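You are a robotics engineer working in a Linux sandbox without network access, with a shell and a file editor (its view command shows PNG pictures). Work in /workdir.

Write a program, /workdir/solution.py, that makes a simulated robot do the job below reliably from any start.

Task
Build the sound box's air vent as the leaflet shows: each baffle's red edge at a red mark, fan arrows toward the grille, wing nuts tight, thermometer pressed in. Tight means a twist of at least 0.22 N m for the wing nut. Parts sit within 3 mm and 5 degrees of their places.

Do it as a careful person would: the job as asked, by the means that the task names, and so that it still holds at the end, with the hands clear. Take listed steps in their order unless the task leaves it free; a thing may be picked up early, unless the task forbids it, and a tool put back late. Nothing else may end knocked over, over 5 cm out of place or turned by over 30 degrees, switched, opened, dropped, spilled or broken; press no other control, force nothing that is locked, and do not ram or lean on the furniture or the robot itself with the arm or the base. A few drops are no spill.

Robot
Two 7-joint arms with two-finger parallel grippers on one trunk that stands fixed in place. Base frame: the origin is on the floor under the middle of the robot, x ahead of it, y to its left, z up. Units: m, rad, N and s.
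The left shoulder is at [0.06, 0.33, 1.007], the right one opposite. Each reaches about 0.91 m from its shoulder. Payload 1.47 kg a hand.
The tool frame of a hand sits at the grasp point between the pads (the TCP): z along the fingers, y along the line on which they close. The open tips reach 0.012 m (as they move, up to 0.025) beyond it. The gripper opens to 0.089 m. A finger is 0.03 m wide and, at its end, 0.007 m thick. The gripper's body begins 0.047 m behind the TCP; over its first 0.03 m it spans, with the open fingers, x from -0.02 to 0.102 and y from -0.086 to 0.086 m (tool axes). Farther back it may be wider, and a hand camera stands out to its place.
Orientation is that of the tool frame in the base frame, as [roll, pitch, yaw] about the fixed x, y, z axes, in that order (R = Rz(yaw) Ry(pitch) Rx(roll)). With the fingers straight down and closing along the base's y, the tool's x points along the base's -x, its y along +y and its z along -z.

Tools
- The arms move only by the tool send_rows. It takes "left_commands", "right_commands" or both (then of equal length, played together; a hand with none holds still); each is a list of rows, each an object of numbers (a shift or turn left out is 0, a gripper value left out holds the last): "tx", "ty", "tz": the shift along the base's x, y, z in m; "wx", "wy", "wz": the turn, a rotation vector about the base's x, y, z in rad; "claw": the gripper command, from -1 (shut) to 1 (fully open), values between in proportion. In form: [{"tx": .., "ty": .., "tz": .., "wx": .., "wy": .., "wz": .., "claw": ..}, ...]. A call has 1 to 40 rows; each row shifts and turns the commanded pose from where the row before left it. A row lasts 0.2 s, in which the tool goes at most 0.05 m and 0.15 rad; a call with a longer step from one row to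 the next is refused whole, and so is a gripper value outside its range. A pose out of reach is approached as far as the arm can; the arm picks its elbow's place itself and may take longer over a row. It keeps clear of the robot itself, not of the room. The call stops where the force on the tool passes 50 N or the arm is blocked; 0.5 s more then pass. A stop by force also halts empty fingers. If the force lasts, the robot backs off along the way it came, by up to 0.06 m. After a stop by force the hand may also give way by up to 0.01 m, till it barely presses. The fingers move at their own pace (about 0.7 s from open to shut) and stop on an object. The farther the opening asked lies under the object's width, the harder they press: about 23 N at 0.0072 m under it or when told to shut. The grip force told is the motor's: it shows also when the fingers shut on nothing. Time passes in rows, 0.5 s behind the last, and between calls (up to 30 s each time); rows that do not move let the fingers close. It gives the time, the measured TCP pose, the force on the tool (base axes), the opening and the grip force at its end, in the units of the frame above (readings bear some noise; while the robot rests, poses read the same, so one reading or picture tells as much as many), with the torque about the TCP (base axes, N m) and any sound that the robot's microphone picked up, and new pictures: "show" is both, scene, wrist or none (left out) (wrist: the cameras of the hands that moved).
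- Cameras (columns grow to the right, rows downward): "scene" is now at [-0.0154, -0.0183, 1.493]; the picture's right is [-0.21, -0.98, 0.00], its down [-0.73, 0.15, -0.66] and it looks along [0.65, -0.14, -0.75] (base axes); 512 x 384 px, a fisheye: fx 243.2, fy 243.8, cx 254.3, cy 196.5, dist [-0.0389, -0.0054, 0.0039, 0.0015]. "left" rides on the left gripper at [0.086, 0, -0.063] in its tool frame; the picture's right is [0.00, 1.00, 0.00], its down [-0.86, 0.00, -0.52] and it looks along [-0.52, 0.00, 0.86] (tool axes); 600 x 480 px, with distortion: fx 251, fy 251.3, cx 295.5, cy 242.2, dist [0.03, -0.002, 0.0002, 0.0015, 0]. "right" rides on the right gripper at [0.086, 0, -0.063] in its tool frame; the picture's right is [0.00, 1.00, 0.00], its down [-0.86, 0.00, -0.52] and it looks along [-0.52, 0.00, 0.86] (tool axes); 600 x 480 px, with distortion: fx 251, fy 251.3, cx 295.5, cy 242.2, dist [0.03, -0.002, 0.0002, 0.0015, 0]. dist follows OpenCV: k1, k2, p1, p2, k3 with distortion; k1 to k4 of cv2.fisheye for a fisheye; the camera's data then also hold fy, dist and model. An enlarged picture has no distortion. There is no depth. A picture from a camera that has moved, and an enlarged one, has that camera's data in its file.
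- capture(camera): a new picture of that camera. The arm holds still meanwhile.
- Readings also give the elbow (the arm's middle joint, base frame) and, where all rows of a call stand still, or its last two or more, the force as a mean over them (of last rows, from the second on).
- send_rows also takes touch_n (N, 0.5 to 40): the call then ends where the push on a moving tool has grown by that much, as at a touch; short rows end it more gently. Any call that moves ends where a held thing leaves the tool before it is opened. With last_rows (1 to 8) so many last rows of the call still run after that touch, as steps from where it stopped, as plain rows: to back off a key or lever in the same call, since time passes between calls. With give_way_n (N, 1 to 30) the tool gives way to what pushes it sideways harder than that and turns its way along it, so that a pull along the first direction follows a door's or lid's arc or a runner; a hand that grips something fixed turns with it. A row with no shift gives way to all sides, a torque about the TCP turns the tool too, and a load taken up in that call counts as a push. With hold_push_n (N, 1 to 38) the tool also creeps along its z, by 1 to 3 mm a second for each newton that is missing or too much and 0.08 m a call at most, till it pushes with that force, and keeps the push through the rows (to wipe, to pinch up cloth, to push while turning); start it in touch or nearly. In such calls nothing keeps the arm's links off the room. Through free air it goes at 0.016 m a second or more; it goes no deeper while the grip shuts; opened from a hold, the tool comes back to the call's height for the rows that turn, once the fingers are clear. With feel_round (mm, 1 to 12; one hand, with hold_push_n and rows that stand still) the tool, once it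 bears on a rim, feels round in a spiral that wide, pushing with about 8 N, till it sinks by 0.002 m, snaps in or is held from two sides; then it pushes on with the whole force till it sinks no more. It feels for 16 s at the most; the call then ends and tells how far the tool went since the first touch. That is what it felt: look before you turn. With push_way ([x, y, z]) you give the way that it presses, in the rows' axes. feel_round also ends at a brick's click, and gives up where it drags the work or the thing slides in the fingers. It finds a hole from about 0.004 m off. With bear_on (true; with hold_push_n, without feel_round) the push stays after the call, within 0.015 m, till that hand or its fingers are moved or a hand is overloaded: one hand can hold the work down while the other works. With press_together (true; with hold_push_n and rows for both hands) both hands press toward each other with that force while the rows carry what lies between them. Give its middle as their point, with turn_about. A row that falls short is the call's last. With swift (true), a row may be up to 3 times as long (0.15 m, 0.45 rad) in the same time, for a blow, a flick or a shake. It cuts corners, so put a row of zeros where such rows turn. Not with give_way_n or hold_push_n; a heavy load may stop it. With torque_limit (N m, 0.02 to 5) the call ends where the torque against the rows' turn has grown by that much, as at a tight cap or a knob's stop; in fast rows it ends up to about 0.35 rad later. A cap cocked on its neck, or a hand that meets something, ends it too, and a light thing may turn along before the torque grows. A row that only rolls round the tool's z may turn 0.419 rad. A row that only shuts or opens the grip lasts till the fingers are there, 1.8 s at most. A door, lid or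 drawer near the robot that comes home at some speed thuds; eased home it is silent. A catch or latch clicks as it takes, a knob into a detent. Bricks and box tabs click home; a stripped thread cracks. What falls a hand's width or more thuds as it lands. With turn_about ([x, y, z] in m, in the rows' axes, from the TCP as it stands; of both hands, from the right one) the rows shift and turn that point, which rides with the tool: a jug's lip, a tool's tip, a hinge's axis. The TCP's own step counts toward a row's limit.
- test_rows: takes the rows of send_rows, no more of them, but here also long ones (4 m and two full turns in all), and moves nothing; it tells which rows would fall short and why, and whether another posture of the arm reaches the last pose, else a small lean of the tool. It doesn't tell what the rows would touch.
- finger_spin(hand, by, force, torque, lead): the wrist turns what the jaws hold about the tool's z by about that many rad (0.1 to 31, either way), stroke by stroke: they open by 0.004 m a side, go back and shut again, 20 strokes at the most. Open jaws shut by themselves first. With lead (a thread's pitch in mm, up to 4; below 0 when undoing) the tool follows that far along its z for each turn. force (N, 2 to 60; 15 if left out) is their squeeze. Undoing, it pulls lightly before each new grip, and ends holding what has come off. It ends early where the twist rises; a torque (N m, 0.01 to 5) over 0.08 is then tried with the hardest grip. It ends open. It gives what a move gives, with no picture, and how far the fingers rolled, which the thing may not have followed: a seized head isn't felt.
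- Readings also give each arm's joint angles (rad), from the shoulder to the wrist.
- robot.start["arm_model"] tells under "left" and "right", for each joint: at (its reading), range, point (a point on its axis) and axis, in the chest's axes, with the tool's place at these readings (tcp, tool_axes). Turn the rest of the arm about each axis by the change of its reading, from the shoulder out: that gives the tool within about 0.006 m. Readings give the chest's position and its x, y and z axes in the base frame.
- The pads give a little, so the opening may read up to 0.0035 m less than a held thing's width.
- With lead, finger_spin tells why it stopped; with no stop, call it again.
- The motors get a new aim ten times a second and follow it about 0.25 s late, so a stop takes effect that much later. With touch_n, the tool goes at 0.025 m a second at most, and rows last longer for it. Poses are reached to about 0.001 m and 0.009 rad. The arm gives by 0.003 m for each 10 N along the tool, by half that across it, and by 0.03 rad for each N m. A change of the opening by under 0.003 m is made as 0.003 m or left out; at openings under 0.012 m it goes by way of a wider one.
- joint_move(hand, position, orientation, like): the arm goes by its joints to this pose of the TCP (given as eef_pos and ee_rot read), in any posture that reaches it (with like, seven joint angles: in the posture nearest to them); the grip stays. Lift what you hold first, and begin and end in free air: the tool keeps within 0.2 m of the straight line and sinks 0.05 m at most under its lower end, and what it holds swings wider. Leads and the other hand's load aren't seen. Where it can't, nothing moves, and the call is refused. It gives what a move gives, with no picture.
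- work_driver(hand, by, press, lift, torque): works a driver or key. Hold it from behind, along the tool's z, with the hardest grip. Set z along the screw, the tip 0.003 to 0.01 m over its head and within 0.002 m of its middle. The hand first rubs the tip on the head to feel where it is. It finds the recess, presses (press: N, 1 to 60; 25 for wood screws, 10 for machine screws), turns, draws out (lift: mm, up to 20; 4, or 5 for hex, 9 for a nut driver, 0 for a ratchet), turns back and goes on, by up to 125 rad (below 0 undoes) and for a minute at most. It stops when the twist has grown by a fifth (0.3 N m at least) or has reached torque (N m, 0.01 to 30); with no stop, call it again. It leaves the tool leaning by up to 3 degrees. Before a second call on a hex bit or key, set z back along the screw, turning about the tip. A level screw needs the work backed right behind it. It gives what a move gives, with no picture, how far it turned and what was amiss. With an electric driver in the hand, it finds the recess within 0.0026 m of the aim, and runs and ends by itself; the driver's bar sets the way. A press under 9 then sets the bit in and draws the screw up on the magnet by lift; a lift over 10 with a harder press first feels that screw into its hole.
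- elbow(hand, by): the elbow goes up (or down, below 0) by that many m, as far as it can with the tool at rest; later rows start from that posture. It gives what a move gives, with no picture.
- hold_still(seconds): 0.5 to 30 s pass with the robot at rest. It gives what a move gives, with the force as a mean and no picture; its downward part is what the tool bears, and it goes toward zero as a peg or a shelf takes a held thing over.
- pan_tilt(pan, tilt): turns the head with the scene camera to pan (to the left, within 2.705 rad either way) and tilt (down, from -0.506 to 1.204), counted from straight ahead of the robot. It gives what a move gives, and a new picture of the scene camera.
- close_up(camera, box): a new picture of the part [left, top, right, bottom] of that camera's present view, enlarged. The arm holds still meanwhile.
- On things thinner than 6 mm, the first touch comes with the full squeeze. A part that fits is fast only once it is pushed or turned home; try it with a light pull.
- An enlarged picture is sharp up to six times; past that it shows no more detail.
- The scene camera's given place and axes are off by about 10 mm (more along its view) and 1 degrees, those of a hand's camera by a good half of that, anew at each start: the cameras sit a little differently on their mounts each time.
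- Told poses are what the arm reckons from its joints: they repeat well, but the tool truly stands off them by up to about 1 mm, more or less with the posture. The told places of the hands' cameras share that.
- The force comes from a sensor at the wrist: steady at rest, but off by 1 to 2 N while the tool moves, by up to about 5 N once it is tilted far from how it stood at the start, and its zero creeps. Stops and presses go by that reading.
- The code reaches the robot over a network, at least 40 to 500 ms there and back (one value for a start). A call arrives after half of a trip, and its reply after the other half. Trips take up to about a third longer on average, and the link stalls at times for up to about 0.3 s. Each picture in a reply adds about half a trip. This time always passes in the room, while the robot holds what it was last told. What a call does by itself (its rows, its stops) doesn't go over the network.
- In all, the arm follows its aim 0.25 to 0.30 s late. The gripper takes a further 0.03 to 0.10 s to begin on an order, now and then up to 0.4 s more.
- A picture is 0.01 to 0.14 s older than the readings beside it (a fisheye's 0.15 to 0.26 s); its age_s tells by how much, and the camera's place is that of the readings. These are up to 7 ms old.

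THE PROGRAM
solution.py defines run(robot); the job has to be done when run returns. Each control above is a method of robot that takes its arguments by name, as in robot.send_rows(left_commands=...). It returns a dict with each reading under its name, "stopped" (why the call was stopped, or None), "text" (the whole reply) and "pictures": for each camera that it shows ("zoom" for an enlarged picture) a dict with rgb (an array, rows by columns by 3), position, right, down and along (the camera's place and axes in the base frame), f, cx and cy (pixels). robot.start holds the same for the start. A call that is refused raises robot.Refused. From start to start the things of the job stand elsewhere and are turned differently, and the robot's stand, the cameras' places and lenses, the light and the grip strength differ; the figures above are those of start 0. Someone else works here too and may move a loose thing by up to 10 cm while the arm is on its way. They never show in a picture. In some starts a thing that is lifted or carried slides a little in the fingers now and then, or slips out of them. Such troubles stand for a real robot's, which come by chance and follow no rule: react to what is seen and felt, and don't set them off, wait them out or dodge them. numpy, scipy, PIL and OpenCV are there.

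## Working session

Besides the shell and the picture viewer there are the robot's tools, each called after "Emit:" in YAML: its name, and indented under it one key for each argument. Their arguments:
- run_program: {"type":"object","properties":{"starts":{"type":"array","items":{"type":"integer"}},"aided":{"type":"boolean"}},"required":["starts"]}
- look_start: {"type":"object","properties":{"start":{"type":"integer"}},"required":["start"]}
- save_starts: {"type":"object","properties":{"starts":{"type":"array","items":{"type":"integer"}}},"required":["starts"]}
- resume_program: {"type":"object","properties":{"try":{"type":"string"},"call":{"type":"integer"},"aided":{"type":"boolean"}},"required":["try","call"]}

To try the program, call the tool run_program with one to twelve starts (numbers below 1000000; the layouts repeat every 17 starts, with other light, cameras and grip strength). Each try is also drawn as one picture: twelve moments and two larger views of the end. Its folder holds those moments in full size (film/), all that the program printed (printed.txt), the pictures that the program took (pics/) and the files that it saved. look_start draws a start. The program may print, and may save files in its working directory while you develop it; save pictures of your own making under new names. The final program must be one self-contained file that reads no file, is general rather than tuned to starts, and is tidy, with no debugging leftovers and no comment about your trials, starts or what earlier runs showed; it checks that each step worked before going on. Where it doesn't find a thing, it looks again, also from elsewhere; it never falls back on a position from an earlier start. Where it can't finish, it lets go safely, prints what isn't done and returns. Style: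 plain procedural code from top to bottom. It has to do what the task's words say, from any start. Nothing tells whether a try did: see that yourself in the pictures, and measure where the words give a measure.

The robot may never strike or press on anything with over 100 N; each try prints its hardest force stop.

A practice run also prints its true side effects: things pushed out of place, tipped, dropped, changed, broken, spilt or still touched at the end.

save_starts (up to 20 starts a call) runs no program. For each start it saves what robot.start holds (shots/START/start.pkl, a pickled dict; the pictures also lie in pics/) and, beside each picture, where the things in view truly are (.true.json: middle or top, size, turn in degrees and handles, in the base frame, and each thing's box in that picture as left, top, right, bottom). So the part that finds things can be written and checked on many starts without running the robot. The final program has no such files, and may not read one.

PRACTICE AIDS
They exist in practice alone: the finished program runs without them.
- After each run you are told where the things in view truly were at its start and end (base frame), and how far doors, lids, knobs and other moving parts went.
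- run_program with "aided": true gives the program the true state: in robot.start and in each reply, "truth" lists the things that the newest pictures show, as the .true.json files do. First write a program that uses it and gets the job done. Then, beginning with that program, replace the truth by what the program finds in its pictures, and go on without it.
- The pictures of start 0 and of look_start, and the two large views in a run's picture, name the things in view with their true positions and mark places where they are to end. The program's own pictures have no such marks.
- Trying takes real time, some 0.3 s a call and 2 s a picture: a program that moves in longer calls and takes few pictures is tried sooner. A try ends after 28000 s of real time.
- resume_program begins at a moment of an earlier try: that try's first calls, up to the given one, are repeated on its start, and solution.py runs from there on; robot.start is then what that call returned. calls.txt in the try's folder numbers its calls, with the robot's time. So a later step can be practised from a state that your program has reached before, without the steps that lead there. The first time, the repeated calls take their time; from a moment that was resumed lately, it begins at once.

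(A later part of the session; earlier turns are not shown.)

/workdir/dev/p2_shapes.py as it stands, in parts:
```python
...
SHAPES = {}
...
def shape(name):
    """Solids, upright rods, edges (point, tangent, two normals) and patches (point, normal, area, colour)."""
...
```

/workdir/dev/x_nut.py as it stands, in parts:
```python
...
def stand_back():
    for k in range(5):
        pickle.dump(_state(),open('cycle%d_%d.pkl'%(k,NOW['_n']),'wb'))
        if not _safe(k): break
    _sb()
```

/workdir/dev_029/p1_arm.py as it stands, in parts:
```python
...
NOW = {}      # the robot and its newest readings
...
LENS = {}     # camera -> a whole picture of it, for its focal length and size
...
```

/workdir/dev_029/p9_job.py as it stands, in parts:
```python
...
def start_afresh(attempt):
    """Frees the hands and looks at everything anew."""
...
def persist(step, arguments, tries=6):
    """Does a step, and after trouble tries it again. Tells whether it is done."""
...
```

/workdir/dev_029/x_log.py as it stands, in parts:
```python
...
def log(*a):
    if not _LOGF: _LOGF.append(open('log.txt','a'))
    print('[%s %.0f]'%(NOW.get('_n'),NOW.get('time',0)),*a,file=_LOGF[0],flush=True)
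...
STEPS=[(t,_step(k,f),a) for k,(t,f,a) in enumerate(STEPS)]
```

```bash
cd /workdir && cat dev/p8_handle.py dev/p9_job.py
```

```text
# ---------------------------------------------------------------- picking up and putting down

def go_near(hand, poses, higher=0.0):
    """Takes the hand through free air to the first of some poses, in a posture that suits the others too."""
    found = posture_for(hand, poses, joints(hand))
    if not found:
        raise Trouble("the %s hand does not reach" % hand)
    travel(hand, drawn_back(hand, found[0], higher))


def holds(hand, width):
    return -4.5 * MM < opening(hand) - width < 2.5 * MM and opening(hand) > 1.5 * MM


def close_on(plan):
    """Goes the last stretch to a grasp and shuts the fingers."""
    name, hand, at = plan["name"], plan["hand"], plan["from"] @ plan["grasp"]
    if glide(hand, at @ shift(z=-0.045), touch_n=6):
        glide(hand, at @ shift(z=5 * MM * plan["shallow"]), 0.004, touch_n=4)
    if (inverse(tool(hand)) @ at)[2, 3] > 3.5 * MM:
        glide(hand, at @ shift(z=-APPROACH))
        raise Trouble("the fingers met something on their way to the %s" % kind(name))
    send(hand, [{"claw": -1.0}, STILL])
    if plan.get("anyhow"):
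        plan["width"] = opening(hand)
    if not holds(hand, plan["width"]):
        jaws(hand, plan["width"] + plan["room"])
        glide(hand, at @ shift(z=-APPROACH))
        raise Trouble("the fingers did not close on the %s" % kind(name))
    off = (inverse(tool(hand)) @ at)[:3, 3]
    HELD[hand], NOW["plan"] = (name, shift(off[0], 0, off[2]) @ inverse(plan["grasp"])), plan


def take_hold(plan):
    """Looks at a thing from close by and grips it. Tells whether it stood as the plan has it."""
    name, hand, grasp = plan["name"], plan["hand"], plan["grasp"]
    PLACE[name], NOW["plan"] = plan["from"], plan
    at, before, lifted = waypoints(PLACE[name] @ grasp, APPROACH, LIFT)
    park(OTHER[hand])
    draw_clear(hand)
    jaws(hand, plan["width"] + plan["room"])
    go_near(hand, [before, at, lifted])
    if not follow(name, close_view(hand, around(name, 0.015))):
        raise Trouble("the %s is not where it was" % kind(name))
    if apart(at, PLACE[name] @ grasp) > 0.012:
        return False
    if not plan["base"] and not plan.get("taker"):
        plan["seat"] = nudge(plan["seat"], between(plan["from"], PLACE[name]) * [1, 1, 0, 0, 0, 1])
    plan["from"] = PLACE[name]
    close_on(plan)
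    return True


def check_hold(plan):
    if not holds(plan["hand"], plan["width"]):
        raise Trouble("the %s slipped out of the fingers" % kind(plan["name"]))


def let_go(plan):
    hand = plan["hand"]
    HELD.pop(hand)
    jaws(hand, plan["width"] + 10 * MM)
    glide(hand, AIM[hand] @ shift(z=-RETREAT), 0.01)


def hand_pose(plan, height=0.0):
    """The tool's pose with which the held thing is at a height above its seat."""
    return shift(z=height) @ pose_of(plan["base"]) @ plan["seat"] @ inverse(HELD[plan["hand"]][1])


def bring(plan):
    """Lifts the held thing and takes it above its seat, with height to spare in case it has slid in the fingers."""
    hand = plan["hand"]
    free = glide(hand, shift(z=LIFT) @ AIM[hand], 0.005, touch_n=12)
    check_hold(plan)
    if not free:
        raise Trouble("the %s does not come free" % kind(plan["name"]))
    at, behind_it, above = waypoints(hand_pose(plan), RETREAT, plan["lift"])
    go_near(hand, [above, at, behind_it], 0.025)
    check_hold(plan)


def sight_duct(plan):
    """Checks where the duct stands under the held thing. If it has been moved, finds it and goes there."""
    for _ in range(3):
        if plan["name"] == "lid":
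            there = anchor(close_view("scene", around("duct", 0.03)), "duct")
        else:
            there = follow("duct", close_view(plan["hand"], square(hand_pose(plan)[:3, 3], 0.3)))
        if there:
            return
        survey()
        bring(plan)
    raise Trouble("the duct is not where it was")


def sight_load(plan):
    """Measures how the held thing sits in the fingers, unless they hide it."""
    name, hand = plan["name"], plan["hand"]
    if name in NUTS:
        return
    views = [close_view(hand, around(name, 0.025))]
    for camera in (OTHER[hand], "scene") if plan["base"] else ():
        view = close_view(camera, np.r_[around(name, 0.03), around("duct", 0.0)])
        if anchor(view, "duct"):
            views.append(view)
    sag = 5.0 if plan["shallow"] else 0.6
    T, merit = match(name, PLACE[name], views, play((3, 0.4, 3), (sag, 3, 0.6), tool(hand)))
    if merit < 0.75:
        slid, more = match(name, shift(z=-6 * MM) @ T, views, play((8, 0.4, 10), (sag, 8, 0.6), tool(hand)), 12)
        T = slid if more > 1.1 * merit else T
    HELD[hand] = name, inverse(tool(hand)) @ T


def lower(plan):
    """Lowers the held thing till it bears. Gives the height above its seat at which it does."""
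    hand = plan["hand"]
    if glide(hand, hand_pose(plan, plan["lift"] - 2 * MM), 0.004, touch_n=5):
        glide(hand, hand_pose(plan, -3 * MM), 0.003, touch_n=5)
    check_hold(plan)
    return tool(hand)[2, 3] - hand_pose(plan)[2, 3]


def put_down(plan):
    for _ in range(4):
        if plan["base"]:
            sight_duct(plan)
        sight_load(plan)
        if lower(plan) < (3 if plan["base"] else 14) * MM:
            return let_go(plan)
        glide(plan["hand"], hand_pose(plan, plan["lift"] + 0.01), 0.01)
    raise Trouble("the %s does not go down into its place" % kind(plan["name"]))


def hand_over(plan):
    """Has the other hand take the held thing. Gives the plan by which that hand holds it."""
    taker = plan["taker"]
    glide(plan["hand"], hand_pose(plan))
    sight_load(plan)
    taker["from"] = PLACE[plan["name"]] @ inverse(plan["seat"]) @ taker["from"]
    at, before, lifted = waypoints(taker["from"] @ taker["grasp"], APPROACH, LIFT)
    jaws(taker["hand"], taker["width"] + taker["room"])
    go_near(taker["hand"], [before, at, lifted])
    close_on(taker)
    let_go(plan)
    park(plan["hand"])
    return taker


def empty_hands():
    """Puts what a hand still holds back where it came from or, failing that, straight down."""
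    for hand, (name, _) in list(HELD.items()):
        plan = dict(NOW["plan"], base=None, seat=NOW["plan"]["from"], lift=LIFT)
        if holds(hand, plan["width"]) and not plan.get("fast"):
            try:
                if apart(tool(hand), hand_pose(plan)) > 0.01:
                    bring(plan)
                    sight_load(plan)
                    lower(plan)
            except Trouble as trouble:
                print("Trouble:", trouble)
            if holds(hand, plan["width"]):
                glide(hand, shift(z=TABLE - AIM[hand][2, 3]) @ AIM[hand], 0.005, touch_n=4)
        if not holds(hand, plan["width"]):
            DOUBT[name] = PLACE.pop(name)[:3, 3]
        let_go(plan)


def reach_for(name, point, leans, step=np.zeros(3)):
    """Takes shut fingers above a point of a thing, with room for a step. Gives the hand and its pose there, or None."""
    tips = combine(shift(*point), turn("z", np.arange(0, 360, 30)), turn("x", leans), pointing_down(np.arange(0, 360, 90)),
                   shift(z=-fingertip(0.0)))
    options = []
    for hand in HANDS:
        costs = np.mean([grasp_cost(hand, name, shift(*part) @ PLACE[name], inverse(PLACE[name]) @ tips, 0.0, 0.0, LIFT)
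                         for part in np.linspace(0 * step, step, 6)], 0)
        costs += 0.7 * failures_at(tips) + np.abs(tips[:, :3, 0] @ unit(step)) + 2 * np.any(step) * np.abs(tips[:, 2, 0])
        options += [(cost, hand, tip) for cost, tip in zip(costs, tips) if np.isfinite(cost)]
    for _, hand, at in sorted(options, key=lambda option: option[0]):
        poses = [shift(z=LIFT) @ at, at, shift(*step) @ at]
        found = posture_for(hand, poses)
        if found and found[1] < 1.5 + 5 * np.linalg.norm(step):
            park(OTHER[hand])
            jaws(hand, 0.0)
            go_near(hand, poses)
            return hand, at
    return None, None


def drag_out(name):
    """Draws a fallen thing to where there is more room to take it, with the fingertips behind it or else on top of it."""
    middle, hull = middle_of(name), carry(PLACE[name], shape(name)["hull"])
    hull[:, 2] = np.maximum(hull[:, 2], hull[:, 2].min() + 4.5 * MM)
    steps = carry(turn("z", np.arange(0, 360, 10)), np.outer([0.03, 0.06, 0.09, 0.13, 0.17], [1, 0, 0])).reshape(-1, 3)
    gaps = np.array([clearance(hull + share * steps[:, None], 0.0, [name, "table"]) for share in np.linspace(0, 1, 9)])
    room = np.minimum(clearance((middle + steps)[:, None] + 0.1 * UP, 0.07, [name, "table"]), gaps[-1])
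    worth = np.minimum(room, 0.025) - 0.1 * np.linalg.norm(steps, axis=1) - np.maximum(middle[0] + steps[:, 0] - 0.68, 0)
    worth += np.random.default_rng(len(FAILED)).uniform(0, 0.004, len(steps))
    fine = ((gaps.min(0) > min(gaps[0, 0], 0) - 2 * MM) & (inside_table(middle + steps) > shape(name)["radius"] + 0.03)
            & (middle[2] < TABLE + 0.04))
    steps = steps[fine][np.argsort(-worth[fine])]
    for some in (steps[:8], steps[8:24]):
        for share, step in itertools.product((1.0, 0.75, 0.5, 0.0), some):
            back = share * (np.max((middle - hull) @ unit(step)) + 0.017) * unit(step)
            stroke = step + share * 0.008 * unit(step)
            hand, at = reach_for(name, middle - back + 8 * MM * UP, [0, 15, 30, 45], stroke)
            if hand:
                DOUBT[name] = middle + step / 2
                FAILED.append(at)
                if not glide(hand, shift(z=-0.024) @ at, 0.003, touch_n=3):
                    send(hand, [STILL] * 2 + rows_for(np.r_[stroke, 0, 0, 0], 0.005), hold_push_n=3, push_way=[0, 0, -1])
                glide(hand, shift(z=LIFT) @ AIM[hand])
                PLACE[name] = shift(*step) @ PLACE[name]
                return look_for(name)
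    raise Trouble("no hand can bring the %s to its place" % kind(name))


def fetch(names, seats, lift):
    """Brings one of the things above a seat in the duct, a fallen one first. Gives the plan by which it is held."""
    loose = [name for name in names if name not in BUILT]
    for _ in range(6):
        fallen = [name for name in loose if len(loose) > 1 and abs(PLACE[name][2, 2]) < 0.98]
        plan = choose_route(fallen, seats, lift) or choose_route([name for name in loose if name not in fallen], seats, lift)
        if not plan and names == NUTS:
            plan = lift_out(loose[0])
        if not plan:
            drag_out((fallen or loose)[0])
        elif take_hold(plan):
            bring(plan)
            if plan.get("taker"):
                plan = hand_over(plan)
                bring(plan)
            if plan["base"]:
                return plan
            put_down(plan)
            PLACE[plan["name"]] = settled(plan["name"], plan["seat"])
            if plan["shallow"]:
                look_for(plan["name"])
    raise Trouble("the %s could not be taken the right way" % kind(names[0]))


# ---------------------------------------------------------------- the job

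def is_at(name, seat, within, lever=0.0):
    return name in PLACE and min(apart(T, PLACE["duct"] @ seat, lever) for T in PLACE[name] @ symmetries(name)) < within


def confirm(name, hand, seat):
    """Checks that a part that was let go sits in its seat, and counts it as built in."""
    PLACE[name] = PLACE["duct"] @ seat
    if not follow(name, close_view(hand, around(name, 0.015)), 1.5) or not is_at(name, seat, 4.5 * MM, 0.01):
        raise Trouble("the %s does not sit in its place" % kind(name))
    BUILT[name] = seat


def stud_stretch(poses):
    """How far an upright hand has to stretch for the farther stud, with the duct at each of the poses."""
    return np.max([np.min([stretch_needed(hand, poses @ shift(x * MM, 0, 0.187) @ pointing_down(0.0)) for hand in HANDS], 0)
                   for x in STUDS], 0)


def draw_duct_near():
    """Slides the duct a little toward the robot, if a stud is too far off for turning a nut on it."""
    if "lid" in BUILT or stud_stretch(PLACE["duct"]) < 0.624:
        return
    steps = np.array(list(itertools.product(np.arange(-0.14, 0.001, 0.005), np.arange(-0.06, 0.061, 0.01), [0], [0], [0],
                                            np.radians(np.arange(-16, 17, 2)))))
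    steps = steps[stud_stretch(nudge(PLACE["duct"], steps)) < 0.615]
    steps = steps[np.argsort(np.linalg.norm(steps * [1, 1, 1, 0, 0, 0.2], axis=1))]
    hull, skip = shape("duct")["hull"], ["duct", "table"] + list(BUILT)
    for step in steps[:400]:
        gap = clearance(carry(nudge(PLACE["duct"], np.linspace(0 * step, step, 6)), hull), 0.0, skip)
        plan = gap.min() >= min(gap[0] - MM, 8 * MM) and best_option(
            grasp_options("duct", PLACE["duct"], None, [nudge(PLACE["duct"], step)], 0.0))
        if plan and take_hold(plan):
            plan["fast"] = True
            glide(plan["hand"], hand_pose(plan), 0.003)
            let_go(plan)
            if not follow("duct", close_view("scene", around("duct", 0.02))) or stud_stretch(PLACE["duct"]) > 0.624:
                raise Trouble("the duct did not come along")
            return
    raise Trouble("there is no room to draw the duct within reach")


def put_in(names, seats, lift):
    for name, seat in itertools.product(names, seats):
        if is_at(name, seat, 3 * MM, 0.01):
            BUILT[name] = seat
            return
    plan = fetch(names, seats, lift)
    put_down(plan)
    confirm(plan["name"], plan["hand"], plan["seat"])


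def put_in_plate(names, x, yaws):
    put_in(names, shift(x * MM, 0, (9 + PLATES[kind(names[0])][1]) * MM) @ turn("z", yaws), 0.105)


def put_on_lid():
    put_in(["lid"], shift(z=[0.105]), 0.03)
    SHAPES["duct"] = shape("closed duct")
    for name in BUILT:
        del PLACE[name]


def wrist_angle(hand):
    return joints(hand)[6] * joint_signs(hand)[6]


def roll(hand, angle, sink=0.0, **options):
    """Turns the upright hand clockwise, as seen from above."""
    return send(hand, rows_for(np.array([0, 0, -sink, 0, 0, -angle]), sweep=0.4) + [STILL], **options)


def sight_stud(plan):
    """Where a stud's top is, by two pictures half a turn of the wrist apart."""
    sight_duct(plan)
    hand, stud, views = plan["hand"], PLACE["duct"] @ plan["seat"], []
    glide(hand, hand_pose(plan, plan["lift"]))
    first = wrist_angle(hand)
    for angle in (np.pi / 2, -np.pi / 2):
        roll(hand, angle - wrist_angle(hand))
        views.append(close_view(hand, around("stud", 0.01, stud)))
    roll(hand, first - wrist_angle(hand))
    return fit("stud", stud, views, play((1.5, 1.5, 1.0), 0))[0]


def caught(hand):
    """Whether the held nut stays on its stud under a light pull."""
    height = tool(hand)[2, 3]
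    if not send(hand, [{"tz": 0.5 * MM}] * 8 + [STILL], touch_n=2):
        send(hand, [{"tz": 1.2 * MM}, STILL, STILL])
    return tool(hand)[2, 3] < height + 0.25 * MM


def find_thread(plan):
    """Sets the held nut on its stud, in wider and wider rings round where that was seen."""
    hand, stud = plan["hand"], sight_stud(plan)
    at = shift(*(stud - AIM[hand] @ HELD[hand][1])[:3, 3]) @ AIM[hand]
    for radius, count in ((0.0, 1), (1.1, 4), (2.2, 8), (3.6, 12)):
        for angle in spread(0, 2 * np.pi, 2 * np.pi / count):
            spot = at @ shift(radius * MM * np.cos(angle), radius * MM * np.sin(angle))
            if glide(hand, shift(z=4 * MM) @ spot, 0.003, touch_n=4) and glide(hand, shift(z=-6 * MM) @ spot, 0.001, touch_n=3):
                raise Trouble("the wing nut went past its stud")
            check_hold(plan)
            at[2, 3] = tool(hand)[2, 3]
            if caught(hand):
                return
    raise Trouble("the wing nut does not find its stud")


def pull_tight(hand):
    """Turns on slowly. Tells whether the twist has grown well past what counts as tight."""
    for _ in range(16):
        send(hand, [{"wz": -0.03}] * 2 + [STILL] * 2)
        if NOW[hand + "_wrist_torque"][2] > 0.35:
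            return True
    return False


def run_down(plan):
    """Turns a nut down its stud by half turns of the wrist till it is tight."""
    hand, seated = plan["hand"], TABLE + 0.114 + plan["grasp"][2, 3]
    plan["fast"] = True
    send(hand, [{"tz": -1.5 * MM}])
    height = tool(hand)[2, 3]
    for _ in range(24):
        if wrist_angle(hand) > 1.0:
            height = np.clip(height - 0.35 * MM, seated + 1.5 * MM, seated + 7 * MM)
            jaws(hand, 0.048)
            roll(hand, -np.pi, tool(hand)[2, 3] - height)
            jaws(hand, 0.0)
            check_hold(plan)
        if not roll(hand, np.pi / 2 - wrist_angle(hand), 0.4 * MM, torque_limit=0.12) and pull_tight(hand):
            return
    raise Trouble("the wing nut does not get tight")


def nut_seat(name, x, z):
    """A place on a stud, with the heading that a nut has now."""
    return shift(x * MM, 0, z * MM) @ turn("z", heading(PLACE[name][:, 0]) - heading(PLACE["duct"][:, 0]))


def next_stud():
    """A stud on which a nut has been started, and that nut; else the free stud farthest from the loose nuts."""
    free = [x for x in STUDS if not any(name in BUILT and is_at(name, shift(x * MM, 0, 0.12), 0.02) for name in NUTS)]
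    loose = [name for name in NUTS if name not in BUILT]
    for x, name in itertools.product(free, loose):
        if is_at(name, shift(x * MM, 0, 0.12), 8 * MM):
            return x, name
    return max(free, key=lambda x: apart(PLACE["duct"] @ shift(x * MM), PLACE[loose[0]], 0.0)), None


def screw_on_nut():
    x, name = next_stud()
    if not name:
        plan = fetch(NUTS, shift(x * MM, 0, 0.12) @ turn("z", np.arange(0, 360, 30)), 0.03)
        find_thread(plan)
        let_go(plan)
        name = plan["name"]
        PLACE[name] = PLACE["duct"] @ nut_seat(name, x, 119.5)
    both_wings = [(shift(z=36.5 * MM) @ pointing_down(np.array([0.0, 180.0])), 3 * MM, 17 * MM, 0.0)]
    plan = best_option(grasp_options(name, PLACE[name], None, [PLACE[name]], 0.0, both_wings))
    if not plan or not take_hold(plan):
        raise Trouble("the wing nut on the stud could not be gripped")
    run_down(plan)
    let_go(plan)
    confirm(name, plan["hand"], nut_seat(name, x, 114))


def press_in_thermometer():
    seat = shift(THERMOMETER_HOLE * MM, 0, 0.126)
    if not is_at("thermometer", seat, 8 * MM):
        put_down(fetch(["thermometer"], shift(z=7 * MM) @ seat @ turn("z", np.arange(0, 360, 30)), 0.065))
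    PLACE["thermometer"] = PLACE["duct"] @ seat
    hand, at = reach_for("thermometer", PLACE["thermometer"][:3, 3] + 6 * MM * UP, [0, 5, 10, 15])
    if not hand:
        raise Trouble("no hand reaches the thermometer's dial")
    glide(hand, shift(z=-3 * MM) @ at, 0.002, touch_n=3)
    pressed = abs(tool(hand)[2, 3] - at[2, 3] - 3 * MM) < 5.5 * MM
    if pressed:
        send(hand, [STILL] * 30, hold_push_n=30, push_way=[0, 0, -1])
        pressed = ("snap" in str(NOW.get("heard")) or force(hand)[2] > 25) and tool(hand)[2, 3] < at[2, 3] + 2.5 * MM
    glide(hand, shift(z=LIFT) @ at)
    jaws(hand, 0.089)
    if not pressed:
        raise Trouble("the thermometer did not go home")
    confirm("thermometer", hand, seat)


STEPS = ([("the %s is not in its slot" % name, put_in_plate, ([name], x, [0.0] if name == "fan" else [0.0, 180.0]))
          for name, x in SLOTS.items()]
         + [("a baffle is not in its slot", put_in_plate, (BAFFLES, x, [90.0 - 90.0 * wall])) for x, wall in RED_MARKS]
         + [("the lid is not on", put_on_lid, ())]
         + [("a wing nut is not tight", screw_on_nut, ())] * len(STUDS)
         + [("the thermometer is not pressed in", press_in_thermometer, ())])


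def start_afresh(attempt):
    """Frees the hands and looks at everything anew."""
    empty_hands()
    plan = NOW.pop("plan", None)
    if plan and plan["name"] in PLACE:
        FAILED.append(plan["from"] @ plan["grasp"])
        DOUBT.setdefault(plan["name"], middle_of(plan["name"]))
    if not NOW.get("calibrated"):
        calibrate(attempt)
    survey()


def persist(step, arguments, tries=6):
    """Does a step, and after trouble tries it again. Tells whether it is done."""
    for attempt in range(tries):
        try:
            if attempt or not PLACE:
                start_afresh(attempt)
            for name in PARTS:
                if name not in BUILT and (name in DOUBT or name not in PLACE):
                    look_for(name)
            draw_duct_near()
            step(*arguments)
            return True
        except (Trouble, NOW["robot"].Refused) as trouble:
            print("Trouble:", trouble)
    return False


def stand_back():
    for step, arguments in [(empty_hands, ())] * 2 + [(park, (hand,)) for hand in HANDS]:
        try:
            step(*arguments)
        except (Trouble, NOW["robot"].Refused) as trouble:
            print("Trouble:", trouble)


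def run(robot):
    NOW.update(robot.start, robot=robot)
    LENS.update(robot.start["pictures"])
    MOUNT["scene"] = np.eye(4)
    for hand in HANDS:
        AIM[hand], MOUNT[hand] = tool(hand), inverse(tool(hand)) @ told_pose(LENS[hand])
    left = list(STEPS)
    while left and persist(*left[0][1:]):
        left.pop(0)
    stand_back()
    print("Not done: " + "; ".join(text for text, _, _ in left) if left else "The air vent is built.")
```

```bash
cd /workdir && cat dev/x_log.py dev/x_nut.py dev/x_resume.py tools/mk.sh tools/res.sh tools/lg.sh; ls tools
```

```text
import warnings;warnings.filterwarnings('ignore','Gimbal')
import resource,pickle,os,sys,time as _time,copy as _copy,traceback
sys.path.insert(0,'/workdir/tools')
import lay as _lay
_LOGF=[];_TRUE={}
def log(*a):
    if not _LOGF: _LOGF.append(open('log.txt','a'))
    print('[%s %.0f]'%(NOW.get('_n'),NOW.get('time',0)),*a,file=_LOGF[0],flush=True)
def fmt(T): return '(%.1f %.1f %.1f | %.1f %.1f %.1f)'%(*(T[:3,3]*1e3),*Rotation.from_matrix(T[:3,:3]).as_euler('xyz',degrees=True))
def fst(e): return '(%.1f %.1f %.1f | %.1f %.1f %.1f)'%(*(e[:3]*1e3),*np.degrees(e[3:]))
_NAMES={'duct':'plywood duct','lid':'duct lid','baffle':'baffle board','filter':'dust filter','grille':'green grille','fan':'fan','wing nut':'wing nut','thermometer':'dial thermometer','nut holder':'wing nut holder'}
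_MID={'duct':.06,'lid':.0165,'wing nut':.0095,'thermometer':-.033,'nut holder':.03}
def terr(name,T):
    c=carry(T,np.array([[0,0,_MID.get(kind(name),0)]]))[0]
    L=[t for t in NOW.get('truth') or [] if t['name']==_NAMES.get(kind(name))]
    if not L: return ''
    t=min(L,key=lambda t:np.linalg.norm(c-t['centre']))
    return 'ERR(%.1f %.1f %.1f yaw %.0f tilt %.0f/%s)'%(*((c-t['centre'])*1e3),(heading(T[:,0])-t['yaw']+90)%180-90,np.degrees(np.arccos(np.clip(T[2,2],-1,1))),t['tilt'])
_STATE=('AIM','LENS','MOUNT','PLACE','BUILT','HELD','DOUBT','TABLE_COLOUR','TABLE_RIM')
def _state(skip=()): return dict({k:_copy.deepcopy(globals()[k]) for k in _STATE if k not in skip},now={k:v for k,v in NOW.items() if k not in('robot','pictures')},closed='lid' in BUILT and 'lid' not in PLACE)
def _keep(v):
    os.makedirs('views',exist_ok=True);v['n']=NOW['_n'];v['k']=NOW['_k']
    pickle.dump(dict(_state(('LENS',)),view=dict({k:x for k,x in v.items() if k!='rgb'},png=cv2.imencode('.png',v['rgb'])[1] if v['rgb'].shape[1]>1000 else None)),open('views/%03d.pkl'%NOW['_n'],'wb'));return v
_call=call
def call(control,**a):
    NOW['_n']=NOW.get('_n',0)+1
    NOW['_k']=NOW.get('_k',0)+(control=='close_up')
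    try: r=_call(control,**a)
    except Exception as e: log('REFUSED',control,e);raise
    h=a.get('hand') or ('left' if 'left_commands' in a else 'right' if 'right_commands' in a else None) or NOW.get('_h','right');NOW['_h']=h
    if control!='close_up':
        log('  .',control[:5],h[0],{k:v for k,v in a.items() if k not in('left_commands','right_commands','hand','position','orientation','like','seconds')} or '',fmt(tool(h)),'F',force(h).tolist(),'M',NOW[h+'_wrist_torque'],'w %.1f'%(opening(h)*1e3),'g',NOW[h+'_grasp_force'],'STOP '+str(r['stopped']).replace('; the commanded pose is now the measured one','') if r['stopped'] else '',r.get('heard') or '')
    return r
def _wrap(name,after):
    f=globals()[name]
    def g(*a,**k):
        t=_time.time();pre=_copy.copy(PLACE);r=f(*a,**k);after(r,pre,_time.time()-t,*a,**k);return r
    globals()[name]=g
def _who(): return [f.name for f in traceback.extract_stack() if f.name not in('g','<lambda>','_who','_fit')][-1]
def _fit(r,pre,t,name,T,views,steps):
    w=_who()
    if w not in('search','match'): log('fit',w,name,[(v['camera'][0],v.get('n')) for v in views],'share %.2f'%r[1],'d',fst(between(T,r[0])),terr(name,r[0]))
_wrap('fit',_fit);_wrap('match',lambda r,pre,t,name,T,views,*a:_fit(r,pre,t,name,T,views,0))
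_wrap('close_view',lambda r,*a:_keep(r));_wrap('head_view',lambda r,*a:_keep(r))
_wrap('follow',lambda r,pre,t,name,view,*a:r or log('FOLLOW',name,False))
_wrap('search',lambda r,pre,t,name,views,*a,**k:log('SEARCH',name,[v.get('n') for v in views],['%.2f'%m for _,m in r[:3]],fmt(r[0][0]),terr(name,r[0][0]),'%.1fs'%t))
_wrap('choose_route',lambda p,pre,t,*a:p and log('PLAN','HANDOVER'*bool(p.get('taker')),p['name'],p['hand'],'to',p['base'],'cost %.1f'%p['cost'],'grasp',fmt(p['grasp']),'%.1fs'%t))
_wrap('fit_mount',lambda r,pre,t,hand,views,p:log('MOUNT',hand,r,fst(between(inverse(views[0]['carrier'])@told_pose(views[0]),MOUNT[hand])),fmt(PLACE['duct']),terr('duct',PLACE['duct'])))
_wrap('lower',lambda r,pre,t,plan:log('LOWER',plan['name'],'%.1f'%(r*1e3)))
def _tinit(self,*a): Exception.__init__(self,*a);log('TROUBLE',*a);pickle.dump(dict(_state(('LENS',)),loc={k:v for k,v in sys._getframe(1).f_locals.items() if k not in('view','views')}),open('trouble_%d.pkl'%NOW.get('_n',0),'wb'))
Trouble.__init__=_tinit
def _step(k,f):
    def g(*a):
        log('STEP',k,f.__name__,a,'real %.0f cpu %.0f MB %d'%(_time.time()-_T0,_time.process_time(),resource.getrusage(0).ru_maxrss/1024));pickle.dump(_state(),open('step%d_%d.pkl'%(k,NOW.get('_n',0)),'wb'));return f(*a)
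    return g
_T0=_time.time()
STEPS=[(t,_step(k,f),a) for k,(t,f,a) in enumerate(STEPS)]

_run=run
def _cycle(k):
    x=min(STUDS,key=lambda x:(PLACE['duct']@shift(x*MM))[1,3])
    plan=fetch(NUTS,shift(x*MM,0,.12)@turn('z',np.arange(0,360,30)),.03);hand,name=plan['hand'],plan['name']
    close_view(hand,around(name,.03));log('RESULT holds',k,terr(name,PLACE[name]))
    if k==4: return put_down(dict(plan,seat=shift(.12,0,.114)@plan['seat']@shift(z=-.12)))
    rng=np.random.default_rng([k,int(PLACE['duct'][0,3]*1e3)])
    spot=[PLACE['duct']@shift(-.1,.17,.05),PLACE['nut holder']@shift(z=.1),PLACE['duct']@shift(-.14,.08,.13),PLACE['duct']@shift(-.12,.02,.15)][k]
    T=shift(*(spot[:3,3]+[*rng.normal(size=2)*.01,.03]))@pointing_down(rng.uniform(-40,40))@turn('x',rng.uniform(-25,25))@turn('y',-15.)
    go_near(hand,[T]);HELD.pop(hand);jaws(hand,.03);rest();DOUBT[name]=PLACE.pop(name)[:3,3];NOW.pop('plan');log('RESULT dropped',k)
def _safe(k):
    if not persist(_cycle,(k,),4):
        log('RESULT lost',k);empty_hands()
        n=next(n for n in NUTS if n not in BUILT and (n not in PLACE or PLACE[n][2,2]<.98 or PLACE[n][2,3]<TABLE+.05));BUILT[n]=np.eye(4);PLACE.pop(n,0);DOUBT.pop(n,0)
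        if all(n in BUILT for n in NUTS): return False
        persist(_cycle,(k,),2)
    return True
STEPS[:]=[STEPS[7]];_sb=stand_back
def stand_back():
    for k in range(5):
        pickle.dump(_state(),open('cycle%d_%d.pkl'%(k,NOW['_n']),'wb'))
        if not _safe(k): break
    _sb()

def _load(robot,f):
    S=pickle.load(open(f,'rb'));NOW.update(S.pop('now'));NOW.update(robot.start,robot=robot,_k=0)
    if S.pop('closed'): SHAPES['duct']=shape('closed duct')
    for k,x in S.items(): (globals()[k].update if isinstance(x,dict) else globals()[k].extend)(x)
#!/bin/bash
cd /workdir; cat dev/p*.py "$@" > solution.py; python3 -m pyflakes solution.py 2>/dev/null | grep -v "redefinition\|imported but" ; python3 -m py_compile solution.py
#!/bin/bash
# res.sh RUN STEP [LAST]
cd /workdir; F=$(ls runs/$1/step$2_*.pkl | head -1); echo $F
cat > /tmp/xr.py <<EOT
def run(robot):
    _load(robot,'/workdir/$F')
    NOW["calibrated"]=True
    for t,f,a in STEPS[$2:$3]:
        if not persist(f,a): break
    stand_back()
EOT
tools/mk.sh dev/x_log.py dev/x_resume.py /tmp/xr.py
#!/bin/bash
# lg.sh RUN : short log
grep -v "  \. joint.*  $\|  \. hold\|fit follow.*('s'\|pan_t\|fit anchor" /workdir/runs/$1/log.txt | grep -v "  \. send_ . *(.*  $" | sed 's/stopped in row//; s/the force on the tool changed.*as the tool got/force/' | cut -c1-${2:-200}
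__pycache__
ba.py
ba2.py
ba3.py
cal.py
cams5.pkl
ed.py
fake.py
fanv.py
kin0.py
lay.py
lg.sh
look.py
mk.sh
mont.py
nutplan.py
orth.py
plan1.py
reach.py
relook.py
res.sh
seen.pkl
show.py
slides.py
stat.py
survey.py
t1.py
t2.py
top.py
v1.py
v2.py
v3.py
v4.py
v5.py
v6.py
```

```bash
cd /workdir && ls runs/029_start60/*.pkl runs/029_start56/*.pkl; tools/lg.sh 029_start56 180 | grep -n "STEP\|TROUBLE\|PLAN" | tail -20; tools/lg.sh 029_start60 180 | grep -n "STEP\|TROUBLE\|PLAN" | tail -24; cat tools/fake.py | head -80
```

```text
runs/029_start56/step0_93.pkl
runs/029_start56/step1_119.pkl
runs/029_start56/step2_145.pkl
runs/029_start56/step3_170.pkl
runs/029_start56/step4_217.pkl
runs/029_start56/step5_243.pkl
runs/029_start56/step6_269.pkl
runs/029_start56/step7_295.pkl
runs/029_start56/step8_320.pkl
runs/029_start56/step9_453.pkl
runs/029_start56/step9_812.pkl
runs/029_start56/step9_824.pkl
runs/029_start56/step9_835.pkl
runs/029_start56/step9_846.pkl
runs/029_start56/trouble_467.pkl
runs/029_start56/trouble_728.pkl
runs/029_start56/trouble_812.pkl
runs/029_start56/trouble_824.pkl
runs/029_start56/trouble_835.pkl
runs/029_start56/trouble_846.pkl
runs/029_start60/step0_86.pkl
runs/029_start60/step1_113.pkl
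runs/029_start60/step2_139.pkl
runs/029_start60/step3_166.pkl
runs/029_start60/step4_212.pkl
runs/029_start60/step5_238.pkl
runs/029_start60/step6_264.pkl
runs/029_start60/step7_290.pkl
runs/029_start60/step8_315.pkl
runs/029_start60/step8_377.pkl
runs/029_start60/step9_1108.pkl
runs/029_start60/step9_496.pkl
runs/029_start60/step9_558.pkl
runs/029_start60/step9_694.pkl
runs/029_start60/step9_832.pkl
runs/029_start60/step9_970.pkl
runs/029_start60/trouble_1097.pkl
runs/029_start60/trouble_1235.pkl
runs/029_start60/trouble_352.pkl
runs/029_start60/trouble_532.pkl
runs/029_start60/trouble_683.pkl
runs/029_start60/trouble_821.pkl
runs/029_start60/trouble_959.pkl
123:[243 544] PLAN  baffle 1 left to duct cost 0.8 grasp (-0.0 -17.1 39.6 | 180.0 -20.0 90.0) 0.6s
135:[269 598] STEP 6 put_in_plate (['baffle 1', 'baffle 2', 'baffle 3', 'baffle 4'], 56, [180.0]) real 1148 cpu 198 MB 270
136:[269 598] PLAN  baffle 3 left to duct cost 0.3 grasp (-0.0 -16.0 39.9 | 180.0 -10.0 90.0) 0.2s
148:[295 655] STEP 7 put_on_lid () real 1244 cpu 213 MB 270
149:[295 655] PLAN  lid left to duct cost 0.7 grasp (8.6 -0.0 40.1 | 180.0 -20.0 180.0) 0.1s
159:[320 696] STEP 8 screw_on_nut () real 1280 cpu 216 MB 270
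160:[320 696] PLAN  wing nut 2 right to None cost 0.8 grasp (-24.5 0.0 31.2 | 180.0 0.0 0.0) 1.7s
168:[341 738] PLAN  wing nut 2 left to duct cost 0.3 grasp (-24.5 0.0 28.2 | 180.0 0.0 0.0) 0.2s
211:[453 943] STEP 9 screw_on_nut () real 1523 cpu 222 MB 270
212:[453 943] PLAN  wing nut 1 right to duct cost 0.5 grasp (24.5 -0.0 28.2 | 180.0 0.0 180.0) 0.2s
218:[467 972] TROUBLE the wing nut slipped out of the fingers
261:[728 1534] TROUBLE the wing nut is nowhere to be seen
276:[812 1707] STEP 9 screw_on_nut () real 2288 cpu 493 MB 273
277:[812 1707] TROUBLE no hand can bring the wing nut to its place
280:[824 1725] STEP 9 screw_on_nut () real 2317 cpu 507 MB 273
281:[824 1725] TROUBLE no hand can bring the wing nut to its place
284:[835 1747] STEP 9 screw_on_nut () real 2347 cpu 522 MB 273
285:[835 1747] TROUBLE no hand can bring the wing nut to its place
288:[846 1771] STEP 9 screw_on_nut () real 2376 cpu 536 MB 273
289:[846 1771] TROUBLE no hand can bring the wing nut to its place
131:[264 658] STEP 6 put_in_plate (['baffle 1', 'baffle 2', 'baffle 3', 'baffle 4'], 56, [180.0]) real 1183 cpu 186 MB 270
132:[264 658] PLAN  baffle 2 left to duct cost 0.4 grasp (-0.0 -16.6 39.8 | 180.0 -15.0 90.0) 0.2s
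144:[290 718] STEP 7 put_on_lid () real 1256 cpu 198 MB 270
145:[290 718] PLAN  lid left to duct cost 1.0 grasp (8.6 -0.0 40.1 | 180.0 -20.0 180.0) 0.1s
155:[315 765] STEP 8 screw_on_nut () real 1329 cpu 201 MB 270
156:[315 765] PLAN  wing nut 1 right to None cost 1.0 grasp (-17.5 -0.0 31.9 | 180.0 -20.0 180.0) 3.0s
164:[337 817] PLAN  wing nut 1 left to duct cost 0.4 grasp (24.5 -0.0 28.2 | 180.0 0.0 180.0) 0.3s
168:[352 850] TROUBLE the fingers did not close on the wing nut
170:[377 901] STEP 8 screw_on_nut () real 1433 cpu 223 MB 271
171:[377 901] PLAN  wing nut 2 right to None cost 1.0 grasp (17.5 0.0 31.9 | 180.0 -20.0 0.0) 1.4s
179:[397 946] PLAN  wing nut 2 left to duct cost 0.3 grasp (24.5 -0.0 28.2 | 180.0 0.0 180.0) 0.2s
205:[496 1148] STEP 9 screw_on_nut () real 1662 cpu 229 MB 271
210:[521 1198] PLAN  wing nut 1 right to None cost 7.9 grasp (0.0 26.0 14.4 | -0.0 -73.0 90.0) 3.0s
214:[532 1235] TROUBLE the fingers did not close on the wing nut
216:[558 1283] STEP 9 screw_on_nut () real 1789 cpu 263 MB 271
237:[683 1578] TROUBLE the wing nut could not be taken the right way
238:[694 1592] STEP 9 screw_on_nut () real 2084 cpu 329 MB 271
257:[821 1882] TROUBLE the wing nut could not be taken the right way
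258:[832 1897] STEP 9 screw_on_nut () real 2292 cpu 369 MB 271
278:[959 2188] TROUBLE the wing nut could not be taken the right way
279:[970 2203] STEP 9 screw_on_nut () real 2504 cpu 420 MB 281
298:[1097 2490] TROUBLE the wing nut could not be taken the right way
299:[1108 2504] STEP 9 screw_on_nut () real 2706 cpu 457 MB 281
319:[1235 2797] TROUBLE the wing nut could not be taken the right way
"""fake.py LAYOUTS: plays the job on a kinematic stand-in with perfect sight; reports planning troubles. JIT=seed moves things a bit."""
import warnings;warnings.filterwarnings('ignore','Gimbal')
import sys,time,os;sys.path.insert(0,'tools')
from lay import *
G=load_all(globals())
class Fake:
    class Refused(Exception): pass
    def __init__(s):
        s.q={'left':np.array([0.677,-0.323,-0.265,2.133,-0.087,1.323,-2.695]),'right':np.array([1.098,-0.559,-0.431,2.129,-0.223,1.529,-2.407])}
        s.T={h:forward(h,s.q[h])[0][0] for h in HANDS};s.w={h:.0888 for h in HANDS};s.t=0;s.notes=[]
    def r(s):
        s.t+=2;d={'stopped':None,'time':s.t,'heard':'snap'}
        for h in HANDS: d.update({h+'_eef_pos':s.T[h][:3,3],h+'_ee_rot':Rotation.from_matrix(s.T[h][:3,:3]).as_euler('xyz'),h+'_joint angles':s.q[h],h+'_grip_width':s.w[h],h+'_contact_force':[0,0,0],h+'_wrist_torque':[0,0,1]})
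        return d
    def hold_still(s,seconds): return s.r()
    def joint_move(s,hand,position,orientation,like):
        s.q[hand]=np.array(like);s.T[hand]=forward(hand,s.q[hand])[0][0];return s.r()
    def send_rows(s,left_commands=None,right_commands=None,**o):
        h='left' if left_commands else 'right'
        for row in left_commands or right_commands:
            st=[row.get(k,0.) for k in ROW]
            if 'claw' in row: s.w[h]=(row['claw']+1)*.0444 or s.width
            if np.any(st):
                s.T[h]=nudge(s.T[h],st);Q=postures(h,s.T[h])
                if not len(Q): s.notes.append('OUT');continue
                d=np.abs(Q-s.q[h]).max(1)
                if d.min()>.6: s.notes.append('JUMP%.1f-%s'%(d.min(),sys._getframe(4).f_code.co_name))
                s.q[h]=Q[np.argmin(np.sum((Q-s.q[h])**2,1))]
        if o.get('touch_n')==3: s.T[h][2,3]+=.003
        return s.r()
def wrap(n,f): o=G[n];G[n]=lambda *a,**k:f(o,*a,**k)
def route(o,*a):
    p=o(*a);tl=lambda a:np.degrees(np.arccos(min(1,-a[2,2])))
    for q in (p,p.get('taker')) if p else ():
        if q: R.notes.append('%s%s%.0f/%.0f(%.1f)'%('>'*(q is not p),q['hand'][0],tl(q['from']@q['grasp']),tl(pose_of(q['base'])@q['seat']@q['grasp']),q['cost']))
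    return p
def trav(o,*a):
    F.clear();o(*a)
    if F and (max(F)<1 or len(F)>16): R.notes.append('way%.1f@%d'%(max(F),np.argmax(F)))
def clos(o,p): R.width=p['width'];o(p)
def reach(o,*a): R.width=1e-4;R.notes.append('DRAG%.0f'%(1e3*np.linalg.norm(a[3])) if len(a)>3 else '');return o(*a)
F=[];wrap('freedom',lambda o,*a:F.append(o(*a)) or F[-1]);wrap('travel',trav);wrap('choose_route',route);wrap('close_on',clos);wrap('reach_for',reach)
for n in ('close_view','sight_load','sight_duct'): G[n]=lambda *a,**k:None
G['follow']=lambda *a,**k:True
G['fit']=lambda n,T,*a:(T,1);G['caught']=lambda h:True
def thread(p): sight_stud(p);glide(p['hand'],hand_pose(p))
def down(p): h=p['hand'];roll(h,np.pi/2-wrist_angle(h));roll(h,-np.pi);glide(h,shift(z=-.005)@AIM[h]);roll(h,np.pi)
def look(n):
    DOUBT.pop(n,None);T=PLACE.pop(n);views_of(np.r_[T[:2,3],TABLE+.05],.1);PLACE[n]=T
G['find_thread']=thread;G['run_down']=down;G['look_for']=look
G['lower']=(lambda o:lambda p:o(p)*0)(G['lower'])
DROP=os.environ.get('DROP')
def drop(k,rng):
    n=(['filter','fan','grille']+[b for b in BAFFLES if b not in BUILT][:1]*4+[None])[k] if k<7 else None if k==7 else [b for b in NUTS if b not in BUILT][0] if k<10 else 'thermometer'
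    while n:
        st=shift(z=PLATES[kind(n)][0]/2e3)@turn('y',rng.choice([90.,-90])) if k<7 else shift(z=.0085)@turn('x',112.) if k<10 else shift(z=.0216)@turn('x',72.7)
        p=PLACE[n][:2,3]+rng.uniform(0,.8)*(PLACE['duct'][:2,3]-PLACE[n][:2,3])+rng.normal(size=2)*.05
        T=shift(*p,TABLE)@turn('z',rng.uniform(0,360))@st;H=carry(T,shape(n)['hull']);H[:,2]=TABLE+.0045
        if clearance(H[None],0.,['table',n])[0]>0 and inside_table(H).min()>0: PLACE[n]=T;R.notes.append('[%.2f %.2f]'%tuple(p));return
for s in map(int,sys.argv[1:]):
    for d in (PLACE,BUILT,HELD,NOW): d.clear()
    SHAPES.pop('duct',None);PLACE.update(places(G,truths(s)));D=PLACE['duct'];t=time.time();R=Fake();R.width=.015;NOW.update(R.r(),robot=R)
    for n,T in pickle.load(open('tools/seen.pkl','rb')).get(s,{}).items():
        if n in('thermometer','nut holder'): PLACE[n]=T
    if s==13: PLACE['wing nut 2']=shift(0,.11)@PLACE['wing nut 2']
    for h in HANDS: AIM[h]=tool(h);MOUNT[h]=pickle.load(open('runs/017_start2/end.pkl','rb'))['MOUNT'][h]
    x,y=D[:2,3];TABLE_RIM[:]=[[x-.29,y-.65,TABLE],[x-.29,y+.65,TABLE],[x+.4,y+.65,TABLE],[x+.4,y-.65,TABLE]];out=[]
    for h in HANDS: park(h)
    for k,(text,f,a) in enumerate([('',draw_duct_near,())]+STEPS,-1):
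        R.notes=[];t1=time.time();home=dict(PLACE)
        if DROP and k>=0: drop(k,np.random.default_rng([int(DROP),s,k]))
        state=dict(PLACE)
        pickle.dump(dict(PLACE=state,BUILT=dict(BUILT),TABLE_RIM=TABLE_RIM,now={k:v for k,v in NOW.items() if k!='robot'},closed='lid' in BUILT),open('/tmp/st_%d_%d.pkl'%(s,k),'wb'))
        for again in (0,1) if DROP else (0,):
            try: f(*a);break
            except Trouble as e:
                pickle.dump(dict(PLACE=state,BUILT=dict(BUILT),TABLE_RIM=TABLE_RIM,now={k:v for k,v in NOW.items() if k!='robot'},closed='lid' in BUILT),open('/tmp/fail_%d_%d.pkl'%(s,k),'wb'))
                R.notes.append('FAIL '+str(e));HELD.clear();PLACE.update(home)
        if R.notes: out.append('%d:'%k+' '.join(dict.fromkeys(R.notes))+(' %.0fs'%(time.time()-t1) if time.time()-t1>15 else ''))
    print(s,' | '.join(out),'%.0fs'%(time.time()-t),flush=True)
```

```bash
cd /workdir && cat > /tmp/xr.py <<'EOT'
_CASES=[('029_start60/step9_496.pkl',9,0),('029_start60/step9_558.pkl',9,0),('029_start56/trouble_467.pkl',9,1)]
def run(robot):
    def d(c):
        n=pickle.load(open('/workdir/runs/'+c[0],'rb'))['now']
        return abs(n['time']-robot.start['time'])+1e3*np.abs(np.array(n['right_eef_pos'])-robot.start['right_eef_pos']).sum()
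    f,k,tr=min(_CASES,key=d)
    import glob
    LENS.update(pickle.load(open(glob.glob('/workdir/runs/'+f.split('/')[0]+'/step0_*')[0],'rb'))['LENS'])
    _load(robot,'/workdir/runs/'+f);log('CASE',f)
    NOW["calibrated"]=True
    if tr: start_afresh(1)
    t,f,a=STEPS[k]
    log('RESULT',persist(f,a,4))
    stand_back()
EOT
cat > dev/x_resume.py <<'EOT'

def _load(robot,f):
    S=pickle.load(open(f,'rb'));S.pop('loc',0);NOW.update(S.pop('now'));NOW.update(robot.start,robot=robot,_k=0)
    if S.pop('closed'): SHAPES['duct']=shape('closed duct')
    for k,x in S.items(): (globals()[k].update if isinstance(x,dict) else globals()[k].extend)(x)
EOT
tools/mk.sh dev/x_log.py dev/x_resume.py /tmp/xr.py; grep -n "^ *49[5-7]\b\|^ *55[7-9]\b" runs/029_start60/calls.txt | cut -c1-150; grep -n "^ *46[6-8]\b" runs/029_start56/calls.txt | cut -c1-150; sed -n '/^\[496/,/^\[522/p' runs/029_start60/log.txt | grep -v "  \. " | cut -c1-200
```

```text
495:495 1147.5 s send_rows
496:496 1148.0 s close_up
497:497 1152.9 s joint_move
557:557 1283.2 s hold_still
558:558 1283.7 s close_up
559:559 1291.3 s joint_move
466:466 970.3 s send_rows
467:467 971.8 s send_rows
468:468 973.0 s send_rows
[496 1148] fit follow wing nut 2 [('l', 496)] share 0.83 d (0.2 -0.1 -0.0 | -0.1 0.0 -0.5) ERR(-0.3 -1.1 0.9 yaw -1 tilt 0/0)
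[496 1148] STEP 9 screw_on_nut () real 1662 cpu 229 MB 271
[521 1198] SEARCH wing nut 1 [515, 518, 521] ['0.69', '0.68', '0.68'] (605.1 -24.6 739.9 | 112.0 0.0 -96.1) ERR(-0.7 0.4 1.4 yaw -0 tilt 112/112) 5.1s
[521 1198] SEARCH wing nut 1 [515, 518, 521] ['0.74', '0.73', '0.73'] (604.7 -24.5 740.9 | 116.6 -1.3 -96.6) ERR(-0.7 0.4 1.7 yaw -1 tilt 117/112) 14.0s
[521 1198] PLAN  wing nut 1 right to None cost 7.9 grasp (0.0 26.0 14.4 | -0.0 -73.0 90.0) 3.0s
```

Emit:
resume_program:
  try: "runs/029_start60"
  call: 496
  aided: true

```text
start 60: the program ran to its end; ended at 1393 s after 120 calls; force stops 0; side effects: none; picture: runs/031_start60/film.png
truly, at the start (base frame, m): plywood duct middle [0.717, 0.014, 0.79], turned -87.0 degrees; green grille middle [0.631, -0.322, 0.781], turned -89.0 degrees; fan middle [0.53, -0.383, 0.776], turned 156.0 degrees; baffle board middle [0.731, 0.422, 0.781], turned -98.0 degrees; baffle board middle [0.724, 0.372, 0.781], turned -98.0 degrees; baffle board middle [0.716, 0.323, 0.781], turned -98.0 degrees; baffle board middle [0.709, 0.274, 0.781], turned -98.0 degrees; dust filter middle [0.631, -0.262, 0.781], turned -89.0 degrees; duct lid middle [0.549, 0.011, 0.746], turned -88.0 degrees; wing nut middle [0.751, -0.248, 0.799], turned -2.0 degrees; wing nut middle [0.748, -0.303, 0.799], turned -2.0 degrees; dial thermometer middle [0.714, -0.499, 0.742], turned 81.0 degrees; fan holder middle [0.631, -0.327, 0.741], turned -89.0 degrees
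truly, at the end (base frame, m): plywood duct middle [0.707, 0.013, 0.79], turned -90.0 degrees; green grille middle [0.707, 0.163, 0.786], turned -90.0 degrees; fan middle [0.707, 0.121, 0.785], turned -90.0 degrees; baffle board middle [0.707, -0.028, 0.786], turned -90.0 degrees; baffle board middle [0.707, -0.075, 0.786], turned 90.0 degrees; baffle board middle [0.707, 0.069, 0.786], turned -90.0 degrees; baffle board middle [0.707, 0.022, 0.786], turned 90.0 degrees; dust filter middle [0.708, -0.123, 0.786], turned -90.0 degrees; duct lid middle [0.707, 0.013, 0.851], turned -90.0 degrees; wing nut middle [0.707, 0.2, 0.853], turned -36.0 degrees; wing nut middle [0.708, -0.174, 0.853], turned -29.0 degrees; dial thermometer middle [0.714, -0.499, 0.742], turned 81.0 degrees
```

Emit:
resume_program:
  try: "runs/029_start60"
  call: 558
  aided: true

```text
start 60: the program ran to its end; ended at 1637 s after 167 calls; force stops 0; side effects: none; picture: runs/032_start60/film.png
truly, at the start (base frame, m): plywood duct middle [0.717, 0.014, 0.79], turned -87.0 degrees; green grille middle [0.631, -0.322, 0.781], turned -89.0 degrees; fan middle [0.53, -0.383, 0.776], turned 156.0 degrees; baffle board middle [0.731, 0.422, 0.781], turned -98.0 degrees; baffle board middle [0.724, 0.372, 0.781], turned -98.0 degrees; baffle board middle [0.716, 0.323, 0.781], turned -98.0 degrees; baffle board middle [0.709, 0.274, 0.781], turned -98.0 degrees; dust filter middle [0.631, -0.262, 0.781], turned -89.0 degrees; duct lid middle [0.549, 0.011, 0.746], turned -88.0 degrees; wing nut middle [0.751, -0.248, 0.799], turned -2.0 degrees; wing nut middle [0.748, -0.303, 0.799], turned -2.0 degrees; dial thermometer middle [0.714, -0.499, 0.742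], turned 81.0 degrees; fan holder middle [0.631, -0.327, 0.741], turned -89.0 degrees
truly, at the end (base frame, m): plywood duct middle [0.708, 0.012, 0.79], turned -90.0 degrees; baffle board middle [0.707, 0.068, 0.786], turned -90.0 degrees; dust filter middle [0.708, -0.123, 0.786], turned -90.0 degrees; duct lid middle [0.708, 0.012, 0.851], turned -90.0 degrees; wing nut middle [0.707, 0.199, 0.853], turned -36.0 degrees; wing nut middle [0.708, -0.175, 0.853], turned -31.0 degrees; dial thermometer middle [0.714, -0.499, 0.742], turned 81.0 degrees
```

Emit:
resume_program:
  try: "runs/029_start56"
  call: 467
  aided: true

```text
start 56: the program ran to its end; ended at 1397 s after 142 calls; force stops 0; side effects: none; picture: runs/033_start56/film.png
truly, at the start (base frame, m): plywood duct middle [0.699, -0.002, 0.79], turned -79.0 degrees; green grille middle [0.574, -0.333, 0.781], turned -93.0 degrees; fan middle [0.641, -0.465, 0.776], turned -102.0 degrees; baffle board middle [0.664, 0.45, 0.781], turned -105.0 degrees; baffle board middle [0.651, 0.402, 0.781], turned -105.0 degrees; baffle board middle [0.638, 0.354, 0.781], turned -105.0 degrees; baffle board middle [0.624, 0.306, 0.781], turned -105.0 degrees; dust filter middle [0.578, -0.273, 0.781], turned -93.0 degrees; duct lid middle [0.493, -0.02, 0.746], turned -88.0 degrees; wing nut middle [0.716, -0.255, 0.799], turned -3.0 degrees; fan holder middle [0.574, -0.338, 0.741], turned -93.0 degrees; wing nut holder middle [0.713, -0.315, 0.762], turned -93.0 degrees
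truly, at the end (base frame, m): plywood duct middle [0.689, 0.0, 0.79], turned -82.0 degrees; baffle board middle [0.701, -0.087, 0.786], turned 98.0 degrees; baffle board middle [0.689, 0.008, 0.786], turned 98.0 degrees; baffle board middle [0.696, -0.039, 0.786], turned -82.0 degrees; dust filter middle [0.708, -0.135, 0.786], turned -82.0 degrees; duct lid middle [0.689, 0.001, 0.851], turned -82.0 degrees; dial thermometer middle [0.886, -0.356, 0.742], turned -79.0 degrees
Trouble: the wing nut slipped out of the fingers
Trouble: no hand can bring the wing nut to its place
Trouble: no hand can bring the wing nut to its place
Trouble: no hand can bring the wing nut to its place
```

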